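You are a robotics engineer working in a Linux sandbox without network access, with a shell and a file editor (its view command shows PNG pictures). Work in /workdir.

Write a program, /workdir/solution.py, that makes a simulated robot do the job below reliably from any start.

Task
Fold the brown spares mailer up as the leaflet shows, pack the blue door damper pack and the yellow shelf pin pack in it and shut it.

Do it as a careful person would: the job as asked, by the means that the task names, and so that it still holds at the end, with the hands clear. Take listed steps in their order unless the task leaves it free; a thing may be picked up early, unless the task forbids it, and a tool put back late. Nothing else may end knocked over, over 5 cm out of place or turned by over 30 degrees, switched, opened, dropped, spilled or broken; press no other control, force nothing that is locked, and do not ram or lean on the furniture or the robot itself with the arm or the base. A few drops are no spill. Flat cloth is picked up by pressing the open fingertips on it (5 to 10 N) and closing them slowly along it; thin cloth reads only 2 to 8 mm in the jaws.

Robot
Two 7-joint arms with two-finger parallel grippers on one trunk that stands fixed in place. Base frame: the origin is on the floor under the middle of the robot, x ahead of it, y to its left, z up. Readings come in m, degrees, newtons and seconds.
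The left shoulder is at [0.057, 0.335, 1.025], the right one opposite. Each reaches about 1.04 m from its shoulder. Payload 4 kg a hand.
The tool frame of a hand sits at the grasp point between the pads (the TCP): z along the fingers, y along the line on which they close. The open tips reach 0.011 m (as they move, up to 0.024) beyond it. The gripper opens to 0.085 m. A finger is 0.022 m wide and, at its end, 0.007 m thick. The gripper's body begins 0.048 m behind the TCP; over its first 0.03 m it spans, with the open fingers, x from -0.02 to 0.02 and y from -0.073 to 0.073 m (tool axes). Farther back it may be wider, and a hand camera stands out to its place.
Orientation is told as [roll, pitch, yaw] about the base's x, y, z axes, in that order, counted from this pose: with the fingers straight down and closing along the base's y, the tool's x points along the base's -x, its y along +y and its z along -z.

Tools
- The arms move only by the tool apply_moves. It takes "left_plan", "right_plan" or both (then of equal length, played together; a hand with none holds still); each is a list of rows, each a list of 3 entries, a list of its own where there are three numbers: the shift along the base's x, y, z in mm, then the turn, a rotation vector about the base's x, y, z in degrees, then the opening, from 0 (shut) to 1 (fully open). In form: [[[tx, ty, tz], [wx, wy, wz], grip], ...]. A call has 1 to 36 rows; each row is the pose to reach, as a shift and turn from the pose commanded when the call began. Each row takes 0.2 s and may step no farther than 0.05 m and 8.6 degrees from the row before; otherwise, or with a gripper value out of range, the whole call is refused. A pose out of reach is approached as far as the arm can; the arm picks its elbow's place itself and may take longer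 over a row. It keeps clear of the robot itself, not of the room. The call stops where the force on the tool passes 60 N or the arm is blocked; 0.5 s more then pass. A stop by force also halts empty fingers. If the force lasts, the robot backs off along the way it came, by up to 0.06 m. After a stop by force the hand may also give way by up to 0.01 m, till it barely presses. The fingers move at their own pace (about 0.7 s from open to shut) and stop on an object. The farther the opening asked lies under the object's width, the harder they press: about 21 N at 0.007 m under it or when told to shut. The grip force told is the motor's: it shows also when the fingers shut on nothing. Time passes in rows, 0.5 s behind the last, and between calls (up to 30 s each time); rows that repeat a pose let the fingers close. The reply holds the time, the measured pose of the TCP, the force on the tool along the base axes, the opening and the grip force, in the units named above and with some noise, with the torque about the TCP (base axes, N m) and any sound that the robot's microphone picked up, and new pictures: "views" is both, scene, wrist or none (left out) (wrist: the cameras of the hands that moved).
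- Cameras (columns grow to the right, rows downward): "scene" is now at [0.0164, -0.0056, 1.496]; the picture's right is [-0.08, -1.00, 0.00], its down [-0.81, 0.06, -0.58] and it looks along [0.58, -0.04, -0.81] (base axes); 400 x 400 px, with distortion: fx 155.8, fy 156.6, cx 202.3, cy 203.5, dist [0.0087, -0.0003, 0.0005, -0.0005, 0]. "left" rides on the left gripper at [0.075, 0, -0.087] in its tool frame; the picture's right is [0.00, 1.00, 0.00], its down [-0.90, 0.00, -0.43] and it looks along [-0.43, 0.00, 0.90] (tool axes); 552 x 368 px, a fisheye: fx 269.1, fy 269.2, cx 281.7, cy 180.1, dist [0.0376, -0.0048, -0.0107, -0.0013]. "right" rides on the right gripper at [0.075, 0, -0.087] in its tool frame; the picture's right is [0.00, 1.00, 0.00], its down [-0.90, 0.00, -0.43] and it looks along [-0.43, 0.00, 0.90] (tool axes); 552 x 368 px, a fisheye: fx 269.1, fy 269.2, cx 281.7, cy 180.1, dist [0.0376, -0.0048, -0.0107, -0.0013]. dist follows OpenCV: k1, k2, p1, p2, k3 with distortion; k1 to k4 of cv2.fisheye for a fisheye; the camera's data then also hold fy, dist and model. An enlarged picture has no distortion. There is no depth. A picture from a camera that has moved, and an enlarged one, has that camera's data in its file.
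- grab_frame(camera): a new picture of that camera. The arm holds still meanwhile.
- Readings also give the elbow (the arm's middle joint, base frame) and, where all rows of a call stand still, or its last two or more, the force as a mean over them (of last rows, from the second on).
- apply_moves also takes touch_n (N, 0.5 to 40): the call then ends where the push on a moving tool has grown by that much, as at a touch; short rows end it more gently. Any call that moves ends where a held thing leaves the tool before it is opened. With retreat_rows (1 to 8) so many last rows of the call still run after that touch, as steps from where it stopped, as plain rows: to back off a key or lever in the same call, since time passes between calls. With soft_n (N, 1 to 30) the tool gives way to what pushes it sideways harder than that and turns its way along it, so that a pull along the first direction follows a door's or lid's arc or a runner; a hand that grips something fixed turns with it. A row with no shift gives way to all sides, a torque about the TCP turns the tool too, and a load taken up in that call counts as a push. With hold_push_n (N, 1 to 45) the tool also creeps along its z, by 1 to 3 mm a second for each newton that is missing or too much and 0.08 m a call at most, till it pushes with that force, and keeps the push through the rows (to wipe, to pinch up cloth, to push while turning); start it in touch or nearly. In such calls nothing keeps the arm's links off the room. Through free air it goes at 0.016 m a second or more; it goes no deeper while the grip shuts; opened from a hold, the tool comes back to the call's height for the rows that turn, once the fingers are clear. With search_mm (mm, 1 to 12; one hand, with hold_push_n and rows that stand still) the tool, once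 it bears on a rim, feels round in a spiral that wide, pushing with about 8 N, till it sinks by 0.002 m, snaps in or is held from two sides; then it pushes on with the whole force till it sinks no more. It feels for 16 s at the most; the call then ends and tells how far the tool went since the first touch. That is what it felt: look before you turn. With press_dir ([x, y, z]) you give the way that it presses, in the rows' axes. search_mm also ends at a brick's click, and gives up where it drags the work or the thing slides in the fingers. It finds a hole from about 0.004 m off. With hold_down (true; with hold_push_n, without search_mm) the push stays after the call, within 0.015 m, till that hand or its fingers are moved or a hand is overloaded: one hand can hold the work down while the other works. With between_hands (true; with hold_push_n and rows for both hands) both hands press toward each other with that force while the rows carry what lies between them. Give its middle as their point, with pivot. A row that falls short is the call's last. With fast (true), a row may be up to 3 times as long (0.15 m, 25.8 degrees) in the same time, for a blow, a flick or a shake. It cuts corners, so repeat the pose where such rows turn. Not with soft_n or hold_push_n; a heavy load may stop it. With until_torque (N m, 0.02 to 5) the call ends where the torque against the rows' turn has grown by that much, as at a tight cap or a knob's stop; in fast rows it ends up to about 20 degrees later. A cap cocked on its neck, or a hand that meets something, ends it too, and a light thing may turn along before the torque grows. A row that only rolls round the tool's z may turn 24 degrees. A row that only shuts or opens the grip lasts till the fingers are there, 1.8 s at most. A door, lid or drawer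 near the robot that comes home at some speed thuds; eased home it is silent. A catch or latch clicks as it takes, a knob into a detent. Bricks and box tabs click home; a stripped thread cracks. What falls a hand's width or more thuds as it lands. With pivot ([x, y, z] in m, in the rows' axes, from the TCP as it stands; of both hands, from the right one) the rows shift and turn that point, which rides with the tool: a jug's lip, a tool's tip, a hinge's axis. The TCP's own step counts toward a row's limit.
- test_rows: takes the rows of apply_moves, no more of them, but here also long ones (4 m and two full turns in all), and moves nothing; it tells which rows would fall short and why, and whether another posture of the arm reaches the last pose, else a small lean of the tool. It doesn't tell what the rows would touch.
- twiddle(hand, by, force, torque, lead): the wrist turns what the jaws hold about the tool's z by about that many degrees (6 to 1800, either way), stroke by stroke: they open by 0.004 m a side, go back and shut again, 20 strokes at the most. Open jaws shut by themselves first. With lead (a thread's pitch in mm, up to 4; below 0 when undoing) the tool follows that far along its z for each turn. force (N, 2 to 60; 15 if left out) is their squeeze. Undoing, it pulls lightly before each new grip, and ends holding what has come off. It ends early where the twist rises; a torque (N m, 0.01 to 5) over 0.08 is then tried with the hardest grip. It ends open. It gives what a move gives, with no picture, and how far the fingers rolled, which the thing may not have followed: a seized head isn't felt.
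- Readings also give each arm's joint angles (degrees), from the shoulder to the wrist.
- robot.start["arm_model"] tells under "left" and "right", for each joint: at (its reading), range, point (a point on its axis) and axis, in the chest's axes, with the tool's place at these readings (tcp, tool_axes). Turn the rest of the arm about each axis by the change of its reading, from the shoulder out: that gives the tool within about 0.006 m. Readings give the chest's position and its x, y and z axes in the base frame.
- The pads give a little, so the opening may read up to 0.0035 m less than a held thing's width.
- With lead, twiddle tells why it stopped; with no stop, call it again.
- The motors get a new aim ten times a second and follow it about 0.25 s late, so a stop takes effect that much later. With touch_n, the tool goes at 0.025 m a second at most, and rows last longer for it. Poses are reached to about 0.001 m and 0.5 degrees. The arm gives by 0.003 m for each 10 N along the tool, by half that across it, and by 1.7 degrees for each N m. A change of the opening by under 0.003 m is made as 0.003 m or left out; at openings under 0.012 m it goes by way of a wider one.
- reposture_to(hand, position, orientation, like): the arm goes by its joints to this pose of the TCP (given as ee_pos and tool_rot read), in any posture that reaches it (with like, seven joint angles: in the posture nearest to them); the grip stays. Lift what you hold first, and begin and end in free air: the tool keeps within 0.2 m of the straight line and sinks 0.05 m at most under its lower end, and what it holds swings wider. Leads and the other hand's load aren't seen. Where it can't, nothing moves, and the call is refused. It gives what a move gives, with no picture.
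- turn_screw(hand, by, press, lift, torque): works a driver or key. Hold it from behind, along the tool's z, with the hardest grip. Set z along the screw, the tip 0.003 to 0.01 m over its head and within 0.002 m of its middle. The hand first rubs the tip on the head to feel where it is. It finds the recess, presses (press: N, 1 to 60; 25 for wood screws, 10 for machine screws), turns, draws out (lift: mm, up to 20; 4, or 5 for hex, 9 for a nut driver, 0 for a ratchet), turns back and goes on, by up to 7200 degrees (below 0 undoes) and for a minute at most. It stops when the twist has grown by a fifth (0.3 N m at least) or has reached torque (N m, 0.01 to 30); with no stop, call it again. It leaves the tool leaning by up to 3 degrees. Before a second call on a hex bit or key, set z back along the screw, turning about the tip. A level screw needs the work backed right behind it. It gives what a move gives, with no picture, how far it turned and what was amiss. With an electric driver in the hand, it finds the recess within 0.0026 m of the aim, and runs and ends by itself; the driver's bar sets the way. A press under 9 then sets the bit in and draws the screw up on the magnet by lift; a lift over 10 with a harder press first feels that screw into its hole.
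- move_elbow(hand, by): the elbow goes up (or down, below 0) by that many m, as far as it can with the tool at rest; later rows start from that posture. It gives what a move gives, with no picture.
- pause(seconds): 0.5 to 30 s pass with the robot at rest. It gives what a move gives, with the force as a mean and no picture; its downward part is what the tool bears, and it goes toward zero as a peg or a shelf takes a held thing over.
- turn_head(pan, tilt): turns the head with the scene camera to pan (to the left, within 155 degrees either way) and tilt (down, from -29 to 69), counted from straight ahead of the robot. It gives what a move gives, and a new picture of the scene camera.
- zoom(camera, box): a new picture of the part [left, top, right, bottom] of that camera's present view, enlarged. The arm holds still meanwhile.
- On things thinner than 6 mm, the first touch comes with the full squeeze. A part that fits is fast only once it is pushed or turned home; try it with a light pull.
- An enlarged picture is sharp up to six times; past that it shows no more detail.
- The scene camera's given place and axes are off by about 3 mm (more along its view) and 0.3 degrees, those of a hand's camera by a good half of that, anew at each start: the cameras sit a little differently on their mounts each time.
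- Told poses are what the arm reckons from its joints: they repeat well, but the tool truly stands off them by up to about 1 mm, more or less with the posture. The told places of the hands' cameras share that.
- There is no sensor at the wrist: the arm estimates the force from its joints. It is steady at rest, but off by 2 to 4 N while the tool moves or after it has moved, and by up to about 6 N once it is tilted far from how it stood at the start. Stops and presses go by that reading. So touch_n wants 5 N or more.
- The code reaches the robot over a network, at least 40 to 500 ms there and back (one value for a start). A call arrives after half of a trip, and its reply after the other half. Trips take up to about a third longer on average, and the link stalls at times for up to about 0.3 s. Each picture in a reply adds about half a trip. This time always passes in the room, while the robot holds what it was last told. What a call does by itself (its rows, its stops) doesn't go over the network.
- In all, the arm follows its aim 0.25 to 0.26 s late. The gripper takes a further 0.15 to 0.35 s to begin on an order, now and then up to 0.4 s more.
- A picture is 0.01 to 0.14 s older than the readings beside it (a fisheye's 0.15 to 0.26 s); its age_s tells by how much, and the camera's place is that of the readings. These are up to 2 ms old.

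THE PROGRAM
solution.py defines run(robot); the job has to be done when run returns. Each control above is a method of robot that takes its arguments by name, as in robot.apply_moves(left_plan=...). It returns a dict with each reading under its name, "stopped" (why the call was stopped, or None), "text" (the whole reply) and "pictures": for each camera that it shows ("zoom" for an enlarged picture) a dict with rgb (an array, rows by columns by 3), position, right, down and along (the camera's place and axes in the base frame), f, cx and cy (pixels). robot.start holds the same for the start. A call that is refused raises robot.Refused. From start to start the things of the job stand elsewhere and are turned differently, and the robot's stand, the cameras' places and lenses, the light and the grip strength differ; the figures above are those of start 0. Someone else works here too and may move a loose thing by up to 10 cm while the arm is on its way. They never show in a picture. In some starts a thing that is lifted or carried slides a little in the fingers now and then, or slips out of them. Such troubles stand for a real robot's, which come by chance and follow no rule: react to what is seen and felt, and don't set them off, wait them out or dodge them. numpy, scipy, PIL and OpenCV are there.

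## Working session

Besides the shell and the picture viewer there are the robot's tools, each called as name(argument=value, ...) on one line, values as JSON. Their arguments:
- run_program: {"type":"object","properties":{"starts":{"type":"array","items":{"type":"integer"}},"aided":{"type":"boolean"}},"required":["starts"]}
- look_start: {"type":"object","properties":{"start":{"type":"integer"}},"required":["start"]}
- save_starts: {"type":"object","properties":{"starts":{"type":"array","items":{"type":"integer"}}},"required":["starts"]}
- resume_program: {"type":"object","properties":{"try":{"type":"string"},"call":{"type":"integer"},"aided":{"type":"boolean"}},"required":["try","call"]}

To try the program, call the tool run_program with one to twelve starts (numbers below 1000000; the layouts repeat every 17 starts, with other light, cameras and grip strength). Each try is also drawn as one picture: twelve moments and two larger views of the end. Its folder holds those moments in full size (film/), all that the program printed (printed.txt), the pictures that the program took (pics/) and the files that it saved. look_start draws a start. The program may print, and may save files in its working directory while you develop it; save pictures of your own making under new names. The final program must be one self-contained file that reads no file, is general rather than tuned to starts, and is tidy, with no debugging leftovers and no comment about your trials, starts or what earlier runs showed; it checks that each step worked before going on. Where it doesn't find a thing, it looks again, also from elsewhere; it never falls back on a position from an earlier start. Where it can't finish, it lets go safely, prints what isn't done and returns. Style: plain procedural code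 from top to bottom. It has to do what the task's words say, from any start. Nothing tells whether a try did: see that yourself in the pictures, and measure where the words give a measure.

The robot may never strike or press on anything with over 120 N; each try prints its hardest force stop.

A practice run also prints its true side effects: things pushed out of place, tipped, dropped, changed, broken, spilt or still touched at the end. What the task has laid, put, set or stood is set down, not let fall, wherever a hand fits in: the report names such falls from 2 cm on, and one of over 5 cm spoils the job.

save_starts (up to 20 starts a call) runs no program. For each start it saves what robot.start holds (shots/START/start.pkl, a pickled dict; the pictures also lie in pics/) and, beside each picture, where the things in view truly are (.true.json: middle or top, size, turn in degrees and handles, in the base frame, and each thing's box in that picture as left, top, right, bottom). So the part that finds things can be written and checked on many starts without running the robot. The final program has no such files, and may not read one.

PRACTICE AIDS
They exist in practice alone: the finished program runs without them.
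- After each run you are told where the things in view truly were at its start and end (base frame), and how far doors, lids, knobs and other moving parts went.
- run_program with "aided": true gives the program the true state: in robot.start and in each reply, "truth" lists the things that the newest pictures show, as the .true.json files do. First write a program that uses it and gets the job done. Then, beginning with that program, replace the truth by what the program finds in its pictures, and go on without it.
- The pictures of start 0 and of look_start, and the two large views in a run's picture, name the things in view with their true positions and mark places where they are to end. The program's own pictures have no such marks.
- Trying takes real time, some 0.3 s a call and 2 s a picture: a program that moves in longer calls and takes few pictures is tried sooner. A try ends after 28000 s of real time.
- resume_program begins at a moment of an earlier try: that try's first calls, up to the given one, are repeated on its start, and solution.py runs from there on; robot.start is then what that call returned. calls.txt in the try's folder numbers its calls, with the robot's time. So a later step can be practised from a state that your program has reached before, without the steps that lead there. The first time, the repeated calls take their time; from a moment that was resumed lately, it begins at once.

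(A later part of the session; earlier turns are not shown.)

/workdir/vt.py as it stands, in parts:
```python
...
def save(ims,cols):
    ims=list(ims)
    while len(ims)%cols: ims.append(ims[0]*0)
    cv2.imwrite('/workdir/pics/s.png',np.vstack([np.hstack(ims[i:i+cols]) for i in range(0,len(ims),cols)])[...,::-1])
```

run_program(starts=[124,125,126,127,128])

```text
start 124: the program ran to its end; ended at 917 s after 325 calls; force stops 0; side effects: none; picture: runs/052_start124/film.png
truly, at the start (base frame, m): brown spares mailer middle [0.511, -0.056, 0.731], turned 135.0 degrees; blue door damper pack middle [0.797, -0.145, 0.738], turned -73.0 degrees; brown spares mailer inside top [0.508, -0.059, 0.733], turned 135.0 degrees; yellow shelf pin pack middle [0.786, -0.005, 0.738], turned 80.0 degrees; mailer leaflet middle [0.55, 0.283, 0.987], turned 0.0 degrees; brown spares mailer left lid wing middle [0.463, -0.251, 0.731], turned to 0.0 degrees (shut 90.0, open 0.0); brown spares mailer right front ear middle [0.489, 0.085, 0.731], turned to -0.0 degrees (shut 90.0, open 0.0); brown spares mailer left back ear middle [0.532, -0.198, 0.731], turned to 0.0 degrees (shut 90.0, open 0.0); brown spares mailer lid middle [0.39, -0.177, 0.731], turned to -0.0 degrees (shut 90.0, open 0.0); brown spares mailer back wall middle [0.45, -0.117, 0.731], turned to -0.0 degrees (shut 90.0, open 0.0); brown spares mailer right inner wall middle [0.377, 0.076, 0.731], turned to 0.0 degrees (shut 90.0, open 0.0); brown spares mailer right wall top middle [0.4, 0.054, 0.731], turned to 0.0 degrees (shut 90.0, open 0.0); brown spares mailer left outer wall middle [0.598, -0.143, 0.731], turned to -0.0 degrees (shut 90.0, open 0.0); brown spares mailer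 right outer wall middle [0.423, 0.03, 0.731], turned to -0.0 degrees (shut 90.0, open 0.0); brown spares mailer tuck flap middle [0.333, -0.234, 0.731], turned to -0.0 degrees (shut 90.0, open 0.0); brown spares mailer left wall top middle [0.621, -0.167, 0.731], turned to 0.0 degrees (shut 90.0, open 0.0)
truly, at the end (base frame, m): brown spares mailer middle [0.468, -0.027, 0.731], turned 1.0 degrees; blue door damper pack middle [0.423, -0.018, 0.741], turned 89.0 degrees; brown spares mailer inside top [0.468, -0.023, 0.733], turned 1.0 degrees; yellow shelf pin pack middle [0.487, -0.017, 0.741], turned 91.0 degrees; brown spares mailer left wall top middle [0.377, -0.028, 0.79], turned to 93.0 degrees (shut 90.0, open 0.0); mailer leaflet middle [0.55, 0.283, 0.987], turned 0.0 degrees; brown spares mailer back wall middle [0.467, 0.029, 0.761], turned to 91.1 degrees (shut 90.0, open 0.0); brown spares mailer left back ear middle [0.377, 0.003, 0.759], turned to 89.5 degrees (shut 90.0, open 0.0); brown spares mailer lid middle [0.468, -0.026, 0.788], turned to 91.3 degrees (shut 90.0, open 0.0); brown spares mailer left lid wing middle [0.386, -0.028, 0.767], turned to 90.3 degrees (shut 90.0, open 0.0); brown spares mailer left inner wall middle [0.381, -0.028, 0.761], turned to 86.3 degrees (shut 90.0, open 0.0); brown spares mailer left outer wall middle [0.374, -0.028, 0.761], turned to 89.5 degrees (shut 90.0, open 0.0); brown spares mailer right wall top middle [0.558, -0.025, 0.79], turned to 93.4 degrees (shut 90.0, open 0.0); brown spares mailer front wall middle [0.469, -0.083, 0.761], turned to 89.3 degrees (shut 90.0, open 0.0); brown spares mailer tuck flap middle [0.469, -0.08, 0.76], turned to 88.3 degrees (shut 90.0, open 0.0); brown spares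 mailer left front ear middle [0.378, -0.06, 0.76], turned to 89.5 degrees (shut 90.0, open 0.0)
truly, parts that move: brown spares mailer left lid wing turns from 90 (shut) to 0 (open) degrees: 0 at the start, 0 to 172 on the way, 90.3 at the end; brown spares mailer right front ear turns from 90 (shut) to 0 (open) degrees: -0 at the start, -78.8 to 169.4 on the way, 89.5 at the end; brown spares mailer left back ear turns from 90 (shut) to 0 (open) degrees: 0 at the start, -77.2 to 171.6 on the way, 89.5 at the end; brown spares mailer lid turns from 90 (shut) to 0 (open) degrees: -0 at the start, -15.5 to 91.3 on the way, 91.3 at the end; brown spares mailer back wall turns from 90 (shut) to 0 (open) degrees: -0 at the start, -0 to 162.1 on the way, 91.1 at the end; brown spares mailer right inner wall turns from 90 (shut) to 0 (open) degrees: 0 at the start, 0 to 108.8 on the way, 85.9 at the end; brown spares mailer right wall top turns from 90 (shut) to 0 (open) degrees: 0 at the start, -0.4 to 98.7 on the way, 93.4 at the end; brown spares mailer left outer wall turns from 90 (shut) to 0 (open) degrees: -0 at the start, -0 to 90.5 on the way, 89.5 at the end
Backing off: the blue pack is not in the fingers
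The mailer is folded, packed and shut.

start 125: the program ran to its end; ended at 816 s after 296 calls; force stops 0; side effects: none; picture: runs/052_start125/film.png
truly, at the start (base frame, m): brown spares mailer middle [0.524, -0.053, 0.731], turned -95.0 degrees; blue door damper pack middle [0.915, 0.051, 0.738], turned 126.0 degrees; brown spares mailer inside top [0.527, -0.053, 0.733], turned -95.0 degrees; yellow shelf pin pack middle [0.811, 0.151, 0.738], turned -5.0 degrees; brown spares mailer right wall top middle [0.511, -0.208, 0.731], turned to -0.0 degrees (shut 90.0, open 0.0); brown spares mailer right outer wall middle [0.514, -0.175, 0.731], turned to -0.0 degrees (shut 90.0, open 0.0); brown spares mailer right inner wall middle [0.509, -0.24, 0.731], turned to -0.0 degrees (shut 90.0, open 0.0); brown spares mailer right front ear middle [0.43, -0.161, 0.731], turned to -0.0 degrees (shut 90.0, open 0.0); brown spares mailer right back ear middle [0.599, -0.174, 0.731], turned to 0.0 degrees (shut 90.0, open 0.0); brown spares mailer front wall middle [0.438, -0.046, 0.731], turned to 0.0 degrees (shut 90.0, open 0.0); brown spares mailer back wall middle [0.609, -0.06, 0.731], turned to -0.0 degrees (shut 90.0, open 0.0); brown spares mailer right lid wing middle [0.686, -0.17, 0.731], turned to 0.0 degrees (shut 90.0, open 0.0); brown spares mailer lid middle [0.693, -0.066, 0.731], turned to -0.0 degrees (shut 90.0, open 0.0); brown spares mailer left outer wall middle [0.533, 0.07, 0.731], turned to -0.0 degrees (shut 90.0, open 0.0); brown spares mailer left front ear middle [0.448, 0.068, 0.731], turned to -0.0 degrees (shut 90.0, open 0.0); brown spares mailer left back ear middle [0.617, 0.055, 0.731], turned to 0.0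 degrees (shut 90.0, open 0.0)
truly, at the end (base frame, m): brown spares mailer middle [0.476, -0.032, 0.731], turned 0.0 degrees; brown spares mailer inside top [0.476, -0.028, 0.733], turned 0.0 degrees; brown spares mailer left wall top middle [0.386, -0.032, 0.79], turned to 93.0 degrees (shut 90.0, open 0.0); brown spares mailer back wall middle [0.476, 0.024, 0.761], turned to 91.3 degrees (shut 90.0, open 0.0); brown spares mailer lid middle [0.476, -0.031, 0.788], turned to 91.1 degrees (shut 90.0, open 0.0); brown spares mailer left lid wing middle [0.394, -0.032, 0.767], turned to 89.1 degrees (shut 90.0, open 0.0); brown spares mailer left inner wall middle [0.39, -0.032, 0.761], turned to 86.3 degrees (shut 90.0, open 0.0); brown spares mailer left outer wall middle [0.383, -0.032, 0.761], turned to 89.5 degrees (shut 90.0, open 0.0); brown spares mailer right wall top middle [0.566, -0.031, 0.79], turned to 93.5 degrees (shut 90.0, open 0.0); brown spares mailer front wall middle [0.477, -0.089, 0.761], turned to 89.1 degrees (shut 90.0, open 0.0); brown spares mailer tuck flap middle [0.477, -0.086, 0.76], turned to 88.4 degrees (shut 90.0, open 0.0); brown spares mailer right lid wing middle [0.559, -0.031, 0.767], turned to 89.0 degrees (shut 90.0, open 0.0); brown spares mailer left front ear middle [0.386, -0.064, 0.76], turned to 89.5 degrees (shut 90.0, open 0.0); brown spares mailer right inner wall middle [0.563, -0.031, 0.761], turned to 85.8 degrees (shut 90.0, open 0.0); brown spares mailer right front ear middle [0.567, -0.063, 0.76], turned to 89.5 degrees (shut 90.0, open 0.0); brown spares mailer right outer wall middle [0.57, -0.031, 0.761], turned to 89.5 degrees (shut 90.0, open 0.0)
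truly, parts that move: brown spares mailer right wall top turns from 90 (shut) to 0 (open) degrees: -0 at the start, -0.3 to 99.4 on the way, 93.5 at the end; brown spares mailer right outer wall turns from 90 (shut) to 0 (open) degrees: -0 at the start, -0 to 90.4 on the way, 89.5 at the end; brown spares mailer right inner wall turns from 90 (shut) to 0 (open) degrees: -0 at the start, -0 to 108.8 on the way, 85.8 at the end; brown spares mailer right front ear turns from 90 (shut) to 0 (open) degrees: -0 at the start, -78.8 to 169.8 on the way, 89.5 at the end; brown spares mailer right back ear turns from 90 (shut) to 0 (open) degrees: 0 at the start, -76.2 to 156.4 on the way, 89.5 at the end; brown spares mailer front wall turns from 90 (shut) to 0 (open) degrees: 0 at the start, 0 to 165.1 on the way, 89.1 at the end; brown spares mailer back wall turns from 90 (shut) to 0 (open) degrees: -0 at the start, -0.3 to 161.8 on the way, 91.3 at the end; brown spares mailer right lid wing turns from 90 (shut) to 0 (open) degrees: 0 at the start, 0 to 165.1 on the way, 89 at the end
The mailer is folded, packed and shut.

start 126: the program ran to its end; ended at 838 s after 299 calls; force stops 0; side effects: none; picture: runs/052_start126/film.png
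truly, at the start (base frame, m): brown spares mailer middle [0.524, 0.092, 0.731], turned 55.0 degrees; blue door damper pack middle [0.856, 0.126, 0.738], turned -97.0 degrees; brown spares mailer inside top [0.521, 0.094, 0.733], turned 55.0 degrees; yellow shelf pin pack middle [0.768, -0.016, 0.738], turned 146.0 degrees; mailer leaflet middle [0.55, 0.433, 0.987], turned 0.0 degrees; brown spares mailer left front ear middle [0.528, -0.051, 0.731], turned to -0.0 degrees (shut 90.0, open 0.0); brown spares mailer left inner wall middle [0.416, -0.062, 0.731], turned to 0.0 degrees (shut 90.0, open 0.0); brown spares mailer left wall top middle [0.435, -0.036, 0.731], turned to 0.0 degrees (shut 90.0, open 0.0); brown spares mailer left outer wall middle [0.454, -0.009, 0.731], turned to -0.0 degrees (shut 90.0, open 0.0); brown spares mailer right back ear middle [0.521, 0.235, 0.731], turned to 0.0 degrees (shut 90.0, open 0.0); brown spares mailer right lid wing middle [0.443, 0.275, 0.731], turned to 0.0 degrees (shut 90.0, open 0.0); brown spares mailer back wall middle [0.454, 0.141, 0.731], turned to -0.0 degrees (shut 90.0, open 0.0); brown spares mailer right outer wall middle [0.595, 0.193, 0.731], turned to -0.0 degrees (shut 90.0, open 0.0); brown spares mailer lid middle [0.384, 0.19, 0.731], turned to -0.0 degrees (shut 90.0, open 0.0); brown spares mailer front wall middle [0.594, 0.043, 0.731], turned to 0.0 degrees (shut 90.0, open 0.0); brown spares mailer right wall top middle [0.613, 0.22, 0.731], turned to 0.0 degrees (shut 90.0, open 0.0)
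truly, at the end (base frame, m): brown spares mailer middle [0.45, 0.124, 0.731], turned 1.0 degrees; blue door damper pack middle [0.404, 0.132, 0.741], turned -93.0 degrees; brown spares mailer inside top [0.449, 0.128, 0.733], turned 1.0 degrees; mailer leaflet middle [0.55, 0.433, 0.987], turned 0.0 degrees; brown spares mailer back wall middle [0.449, 0.18, 0.761], turned to 90.9 degrees (shut 90.0, open 0.0); brown spares mailer lid middle [0.45, 0.125, 0.788], turned to 91.5 degrees (shut 90.0, open 0.0); brown spares mailer right wall top middle [0.54, 0.125, 0.79], turned to 94.0 degrees (shut 90.0, open 0.0); brown spares mailer right back ear middle [0.539, 0.156, 0.759], turned to 89.5 degrees (shut 90.0, open 0.0); brown spares mailer left wall top middle [0.359, 0.123, 0.79], turned to 93.7 degrees (shut 90.0, open 0.0); brown spares mailer right lid wing middle [0.532, 0.126, 0.767], turned to 89.0 degrees (shut 90.0, open 0.0); brown spares mailer left back ear middle [0.359, 0.154, 0.759], turned to 89.5 degrees (shut 90.0, open 0.0); brown spares mailer right inner wall middle [0.536, 0.125, 0.761], turned to 85.3 degrees (shut 90.0, open 0.0); brown spares mailer right outer wall middle [0.543, 0.125, 0.761], turned to 89.6 degrees (shut 90.0, open 0.0); brown spares mailer left lid wing middle [0.368, 0.124, 0.767], turned to 90.0 degrees (shut 90.0, open 0.0); brown spares mailer front wall middle [0.45, 0.067, 0.761], turned to 89.5 degrees (shut 90.0, open 0.0); brown spares mailer tuck flap middle [0.45, 0.07, 0.76], turned to 88.1 degrees (shut 90.0, open 0.0)
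truly, parts that move: brown spares mailer left front ear turns from 90 (shut) to 0 (open) degrees: -0 at the start, -78.8 to 163.7 on the way, 89.5 at the end; brown spares mailer left inner wall turns from 90 (shut) to 0 (open) degrees: 0 at the start, 0 to 108.7 on the way, 85.6 at the end; brown spares mailer left wall top turns from 90 (shut) to 0 (open) degrees: 0 at the start, -0.5 to 98.6 on the way, 93.7 at the end; brown spares mailer left outer wall turns from 90 (shut) to 0 (open) degrees: -0 at the start, -0 to 90.5 on the way, 90.5 at the end; brown spares mailer right back ear turns from 90 (shut) to 0 (open) degrees: 0 at the start, -78.8 to 158.9 on the way, 89.5 at the end; brown spares mailer right lid wing turns from 90 (shut) to 0 (open) degrees: 0 at the start, 0 to 165.4 on the way, 89 at the end; brown spares mailer back wall turns from 90 (shut) to 0 (open) degrees: -0 at the start, -0.1 to 162.7 on the way, 90.9 at the end; brown spares mailer right outer wall turns from 90 (shut) to 0 (open) degrees: -0 at the start, -0 to 90.4 on the way, 89.6 at the end
The mailer is folded, packed and shut.

start 127: the program ran to its end; ended at 910 s after 307 calls; force stops 0; side effects: none; picture: runs/052_start127/film.png
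truly, at the start (base frame, m): brown spares mailer middle [0.599, 0.074, 0.731], turned 17.0 degrees; blue door damper pack middle [0.819, -0.108, 0.738], turned -114.0 degrees; brown spares mailer inside top [0.598, 0.078, 0.733], turned 17.0 degrees; yellow shelf pin pack middle [0.895, 0.111, 0.738], turned 84.0 degrees; mailer leaflet middle [0.6, 0.333, 0.987], turned 0.0 degrees; brown spares mailer lid middle [0.548, 0.237, 0.731], turned to -0.0 degrees (shut 90.0, open 0.0); brown spares mailer left lid wing middle [0.449, 0.207, 0.731], turned to 0.0 degrees (shut 90.0, open 0.0); brown spares mailer back wall middle [0.573, 0.156, 0.731], turned to -0.0 degrees (shut 90.0, open 0.0); brown spares mailer left back ear middle [0.464, 0.121, 0.731], turned to 0.0 degrees (shut 90.0, open 0.0); brown spares mailer tuck flap middle [0.524, 0.314, 0.731], turned to -0.0 degrees (shut 90.0, open 0.0); brown spares mailer right lid wing middle [0.647, 0.269, 0.731], turned to 0.0 degrees (shut 90.0, open 0.0); brown spares mailer left front ear middle [0.515, -0.041, 0.731], turned to -0.0 degrees (shut 90.0, open 0.0); brown spares mailer left outer wall middle [0.482, 0.037, 0.731], turned to -0.0 degrees (shut 90.0, open 0.0); brown spares mailer right back ear middle [0.683, 0.189, 0.731], turned to 0.0 degrees (shut 90.0, open 0.0); brown spares mailer left wall top middle [0.45, 0.028, 0.731], turned to 0.0 degrees (shut 90.0, open 0.0); brown spares mailer left inner wall middle [0.419, 0.018, 0.731], turned to 0.0 degrees (shut 90.0, open 0.0)
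truly, at the end (base frame, m): brown spares mailer middle [0.483, 0.017, 0.731], turned 0.0 degrees; blue door damper pack middle [0.438, 0.025, 0.741], turned -92.0 degrees; brown spares mailer inside top [0.483, 0.021, 0.733], turned 0.0 degrees; yellow shelf pin pack middle [0.503, 0.027, 0.741], turned 90.0 degrees; brown spares mailer back wall middle [0.483, 0.073, 0.761], turned to 91.2 degrees (shut 90.0, open 0.0); brown spares mailer left wall top middle [0.393, 0.017, 0.79], turned to 93.7 degrees (shut 90.0, open 0.0); brown spares mailer lid middle [0.483, 0.017, 0.788], turned to 91.2 degrees (shut 90.0, open 0.0); brown spares mailer left back ear middle [0.393, 0.048, 0.759], turned to 89.5 degrees (shut 90.0, open 0.0); brown spares mailer left lid wing middle [0.401, 0.017, 0.767], turned to 90.1 degrees (shut 90.0, open 0.0); mailer leaflet middle [0.6, 0.333, 0.987], turned 0.0 degrees; brown spares mailer right wall top middle [0.573, 0.017, 0.79], turned to 93.5 degrees (shut 90.0, open 0.0); brown spares mailer left inner wall middle [0.397, 0.017, 0.761], turned to 85.6 degrees (shut 90.0, open 0.0); brown spares mailer left outer wall middle [0.39, 0.017, 0.761], turned to 89.5 degrees (shut 90.0, open 0.0); brown spares mailer front wall middle [0.483, -0.04, 0.761], turned to 89.2 degrees (shut 90.0, open 0.0); brown spares mailer tuck flap middle [0.483, -0.037, 0.76], turned to 88.4 degrees (shut 90.0, open 0.0); brown spares mailer right lid wing middle [0.565, 0.018, 0.767], turned to 89.0 degrees (shut 90.0, open 0.0)
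truly, parts that move: brown spares mailer lid turns from 90 (shut) to 0 (open) degrees: -0 at the start, -16.7 to 91.2 on the way, 91.2 at the end; brown spares mailer left lid wing turns from 90 (shut) to 0 (open) degrees: 0 at the start, 0 to 171.2 on the way, 90.1 at the end; brown spares mailer back wall turns from 90 (shut) to 0 (open) degrees: -0 at the start, -0.1 to 162.8 on the way, 91.2 at the end; brown spares mailer left back ear turns from 90 (shut) to 0 (open) degrees: 0 at the start, -78.8 to 169.6 on the way, 89.5 at the end; brown spares mailer tuck flap turns from 90 (shut) to 0 (open) degrees: -0 at the start, -0.3 to 110.6 on the way, 88.4 at the end; brown spares mailer right lid wing turns from 90 (shut) to 0 (open) degrees: 0 at the start, 0 to 167.9 on the way, 89 at the end; brown spares mailer left front ear turns from 90 (shut) to 0 (open) degrees: -0 at the start, -78.8 to 162.9 on the way, 89.5 at the end; brown spares mailer left outer wall turns from 90 (shut) to 0 (open) degrees: -0 at the start, -0 to 90.5 on the way, 89.5 at the end
The mailer is folded, packed and shut.

start 128: the program ran to its end; ended at 835 s after 298 calls; force stops 0; side effects: none; picture: runs/052_start128/film.png
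truly, at the start (base frame, m): brown spares mailer middle [0.606, 0.016, 0.731], turned 73.0 degrees; blue door damper pack middle [0.826, -0.081, 0.738], turned 34.0 degrees; brown spares mailer inside top [0.603, 0.017, 0.733], turned 73.0 degrees; yellow shelf pin pack middle [0.908, 0.029, 0.738], turned -155.0 degrees; brown spares mailer right lid wing middle [0.473, 0.165, 0.731], turned to 0.0 degrees (shut 90.0, open 0.0); brown spares mailer right back ear middle [0.559, 0.151, 0.731], turned to 0.0 degrees (shut 90.0, open 0.0); mailer leaflet middle [0.65, 0.383, 0.987], turned 0.0 degrees; brown spares mailer left inner wall middle [0.551, -0.164, 0.731], turned to -0.0 degrees (shut 90.0, open 0.0); brown spares mailer left wall top middle [0.561, -0.133, 0.731], turned to -0.0 degrees (shut 90.0, open 0.0); brown spares mailer left outer wall middle [0.57, -0.101, 0.731], turned to -0.0 degrees (shut 90.0, open 0.0); brown spares mailer lid middle [0.443, 0.066, 0.731], turned to -0.0 degrees (shut 90.0, open 0.0); brown spares mailer back wall middle [0.524, 0.041, 0.731], turned to -0.0 degrees (shut 90.0, open 0.0); brown spares mailer left back ear middle [0.492, -0.069, 0.731], turned to 0.0 degrees (shut 90.0, open 0.0); brown spares mailer right outer wall middle [0.643, 0.134, 0.731], turned to -0.0 degrees (shut 90.0, open 0.0); brown spares mailer right wall top middle [0.652, 0.165, 0.731], turned to 0.0 degrees (shut 90.0, open 0.0); brown spares mailer right inner wall middle [0.662, 0.196, 0.731], turned to 0.0 degrees (shut 90.0, open 0.0)
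truly, at the end (base frame, m): brown spares mailer middle [0.479, 0.07, 0.731], turned 1.0 degrees; brown spares mailer inside top [0.479, 0.074, 0.733], turned 1.0 degrees; yellow shelf pin pack middle [0.498, 0.08, 0.741], turned -89.0 degrees; brown spares mailer back wall middle [0.478, 0.126, 0.761], turned to 90.9 degrees (shut 90.0, open 0.0); brown spares mailer lid middle [0.479, 0.071, 0.788], turned to 91.5 degrees (shut 90.0, open 0.0); brown spares mailer left wall top middle [0.388, 0.069, 0.79], turned to 93.5 degrees (shut 90.0, open 0.0); brown spares mailer left back ear middle [0.388, 0.1, 0.759], turned to 89.5 degrees (shut 90.0, open 0.0); brown spares mailer left lid wing middle [0.397, 0.07, 0.767], turned to 90.1 degrees (shut 90.0, open 0.0); brown spares mailer right wall top middle [0.569, 0.071, 0.79], turned to 93.4 degrees (shut 90.0, open 0.0); brown spares mailer left inner wall middle [0.392, 0.069, 0.761], turned to 85.8 degrees (shut 90.0, open 0.0); brown spares mailer left outer wall middle [0.385, 0.069, 0.761], turned to 89.5 degrees (shut 90.0, open 0.0); brown spares mailer right back ear middle [0.568, 0.103, 0.759], turned to 89.5 degrees (shut 90.0, open 0.0); brown spares mailer front wall middle [0.479, 0.014, 0.761], turned to 89.5 degrees (shut 90.0, open 0.0); brown spares mailer tuck flap middle [0.479, 0.017, 0.76], turned to 88.0 degrees (shut 90.0, open 0.0); brown spares mailer right lid wing middle [0.561, 0.072, 0.767], turned to 89.0 degrees (shut 90.0, open 0.0); mailer leaflet middle [0.65, 0.383, 0.987], turned 0.0 degrees
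truly, parts that move: brown spares mailer right lid wing turns from 90 (shut) to 0 (open) degrees: 0 at the start, 0 to 169.2 on the way, 89 at the end; brown spares mailer right back ear turns from 90 (shut) to 0 (open) degrees: 0 at the start, -78.8 to 160.7 on the way, 89.5 at the end; brown spares mailer left inner wall turns from 90 (shut) to 0 (open) degrees: -0 at the start, -0 to 108.6 on the way, 85.8 at the end; brown spares mailer left wall top turns from 90 (shut) to 0 (open) degrees: -0 at the start, -0.4 to 99.5 on the way, 93.5 at the end; brown spares mailer left outer wall turns from 90 (shut) to 0 (open) degrees: -0 at the start, -0 to 90.5 on the way, 89.5 at the end; brown spares mailer lid turns from 90 (shut) to 0 (open) degrees: -0 at the start, -16.5 to 91.5 on the way, 91.5 at the end; brown spares mailer back wall turns from 90 (shut) to 0 (open) degrees: -0 at the start, -0 to 162.7 on the way, 90.9 at the end; brown spares mailer left back ear turns from 90 (shut) to 0 (open) degrees: 0 at the start, -78.8 to 166.7 on the way, 89.5 at the end
The mailer is folded, packed and shut.
```

```bash
cd /workdir; python3 - <<'E'
from PIL import Image, ImageDraw
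import glob
z=lambda s:sorted(glob.glob(f'runs/052_start{s}/pics/*zoom.png'))
fs=z(124)[-12:]+sum((z(s)[-2:] for s in (125,126,128)),[])
W=230
im=Image.new('RGB',(6*W,3*W))
for i,f in enumerate(fs):
    p=Image.open(f).convert('RGB').resize((W,W)); ImageDraw.Draw(p).text((4,4),f[9:].replace('pics/',''),fill=(255,0,0)); im.paste(p,((i%6)*W,(i//6)*W))
im.save('pics/chk52.png')
E
cmp solution.py runs/052_start128/solution.py && echo "same file as tested"; grep -n -E "open\(|pickle|truth|import " solution.py
```

```text
same file as tested
7:import re
8:from itertools import permutations, product
10:import numpy as np
11:import cv2
12:from scipy.optimize import least_squares
13:from scipy.spatial.transform import Rotation
```

View /workdir/pics/chk52.png

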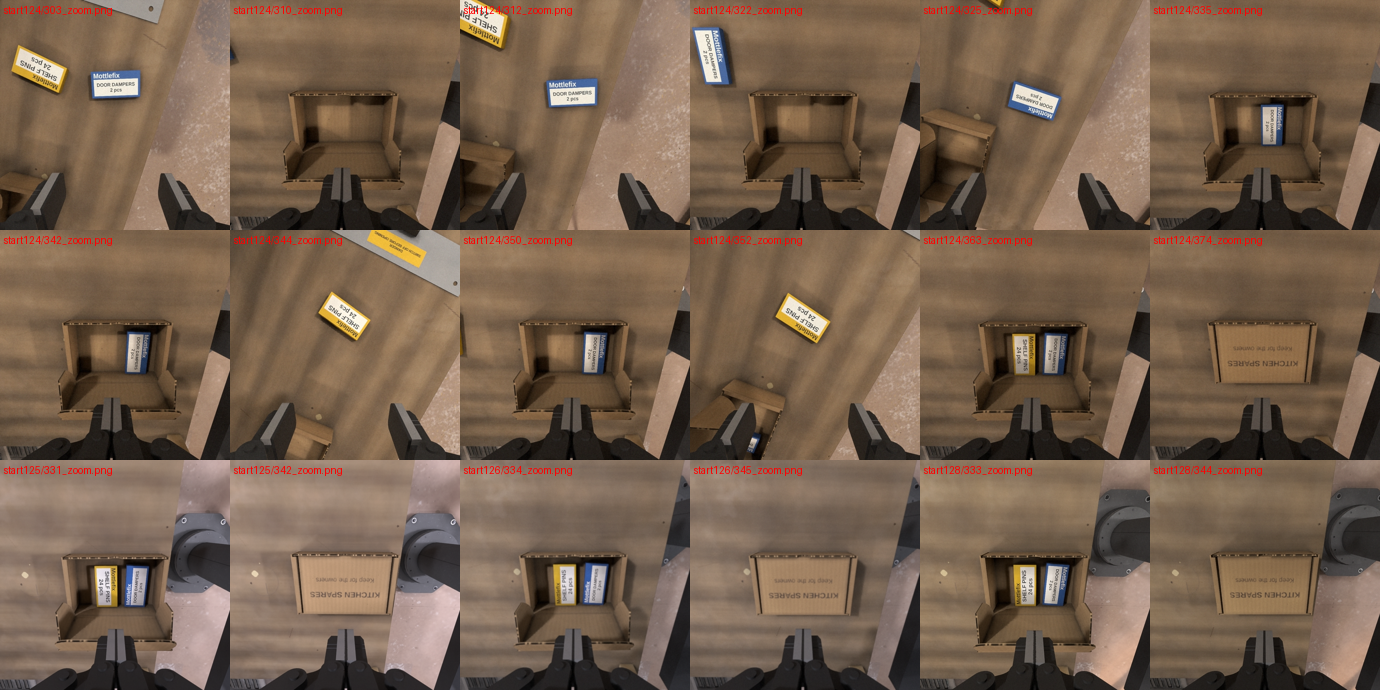

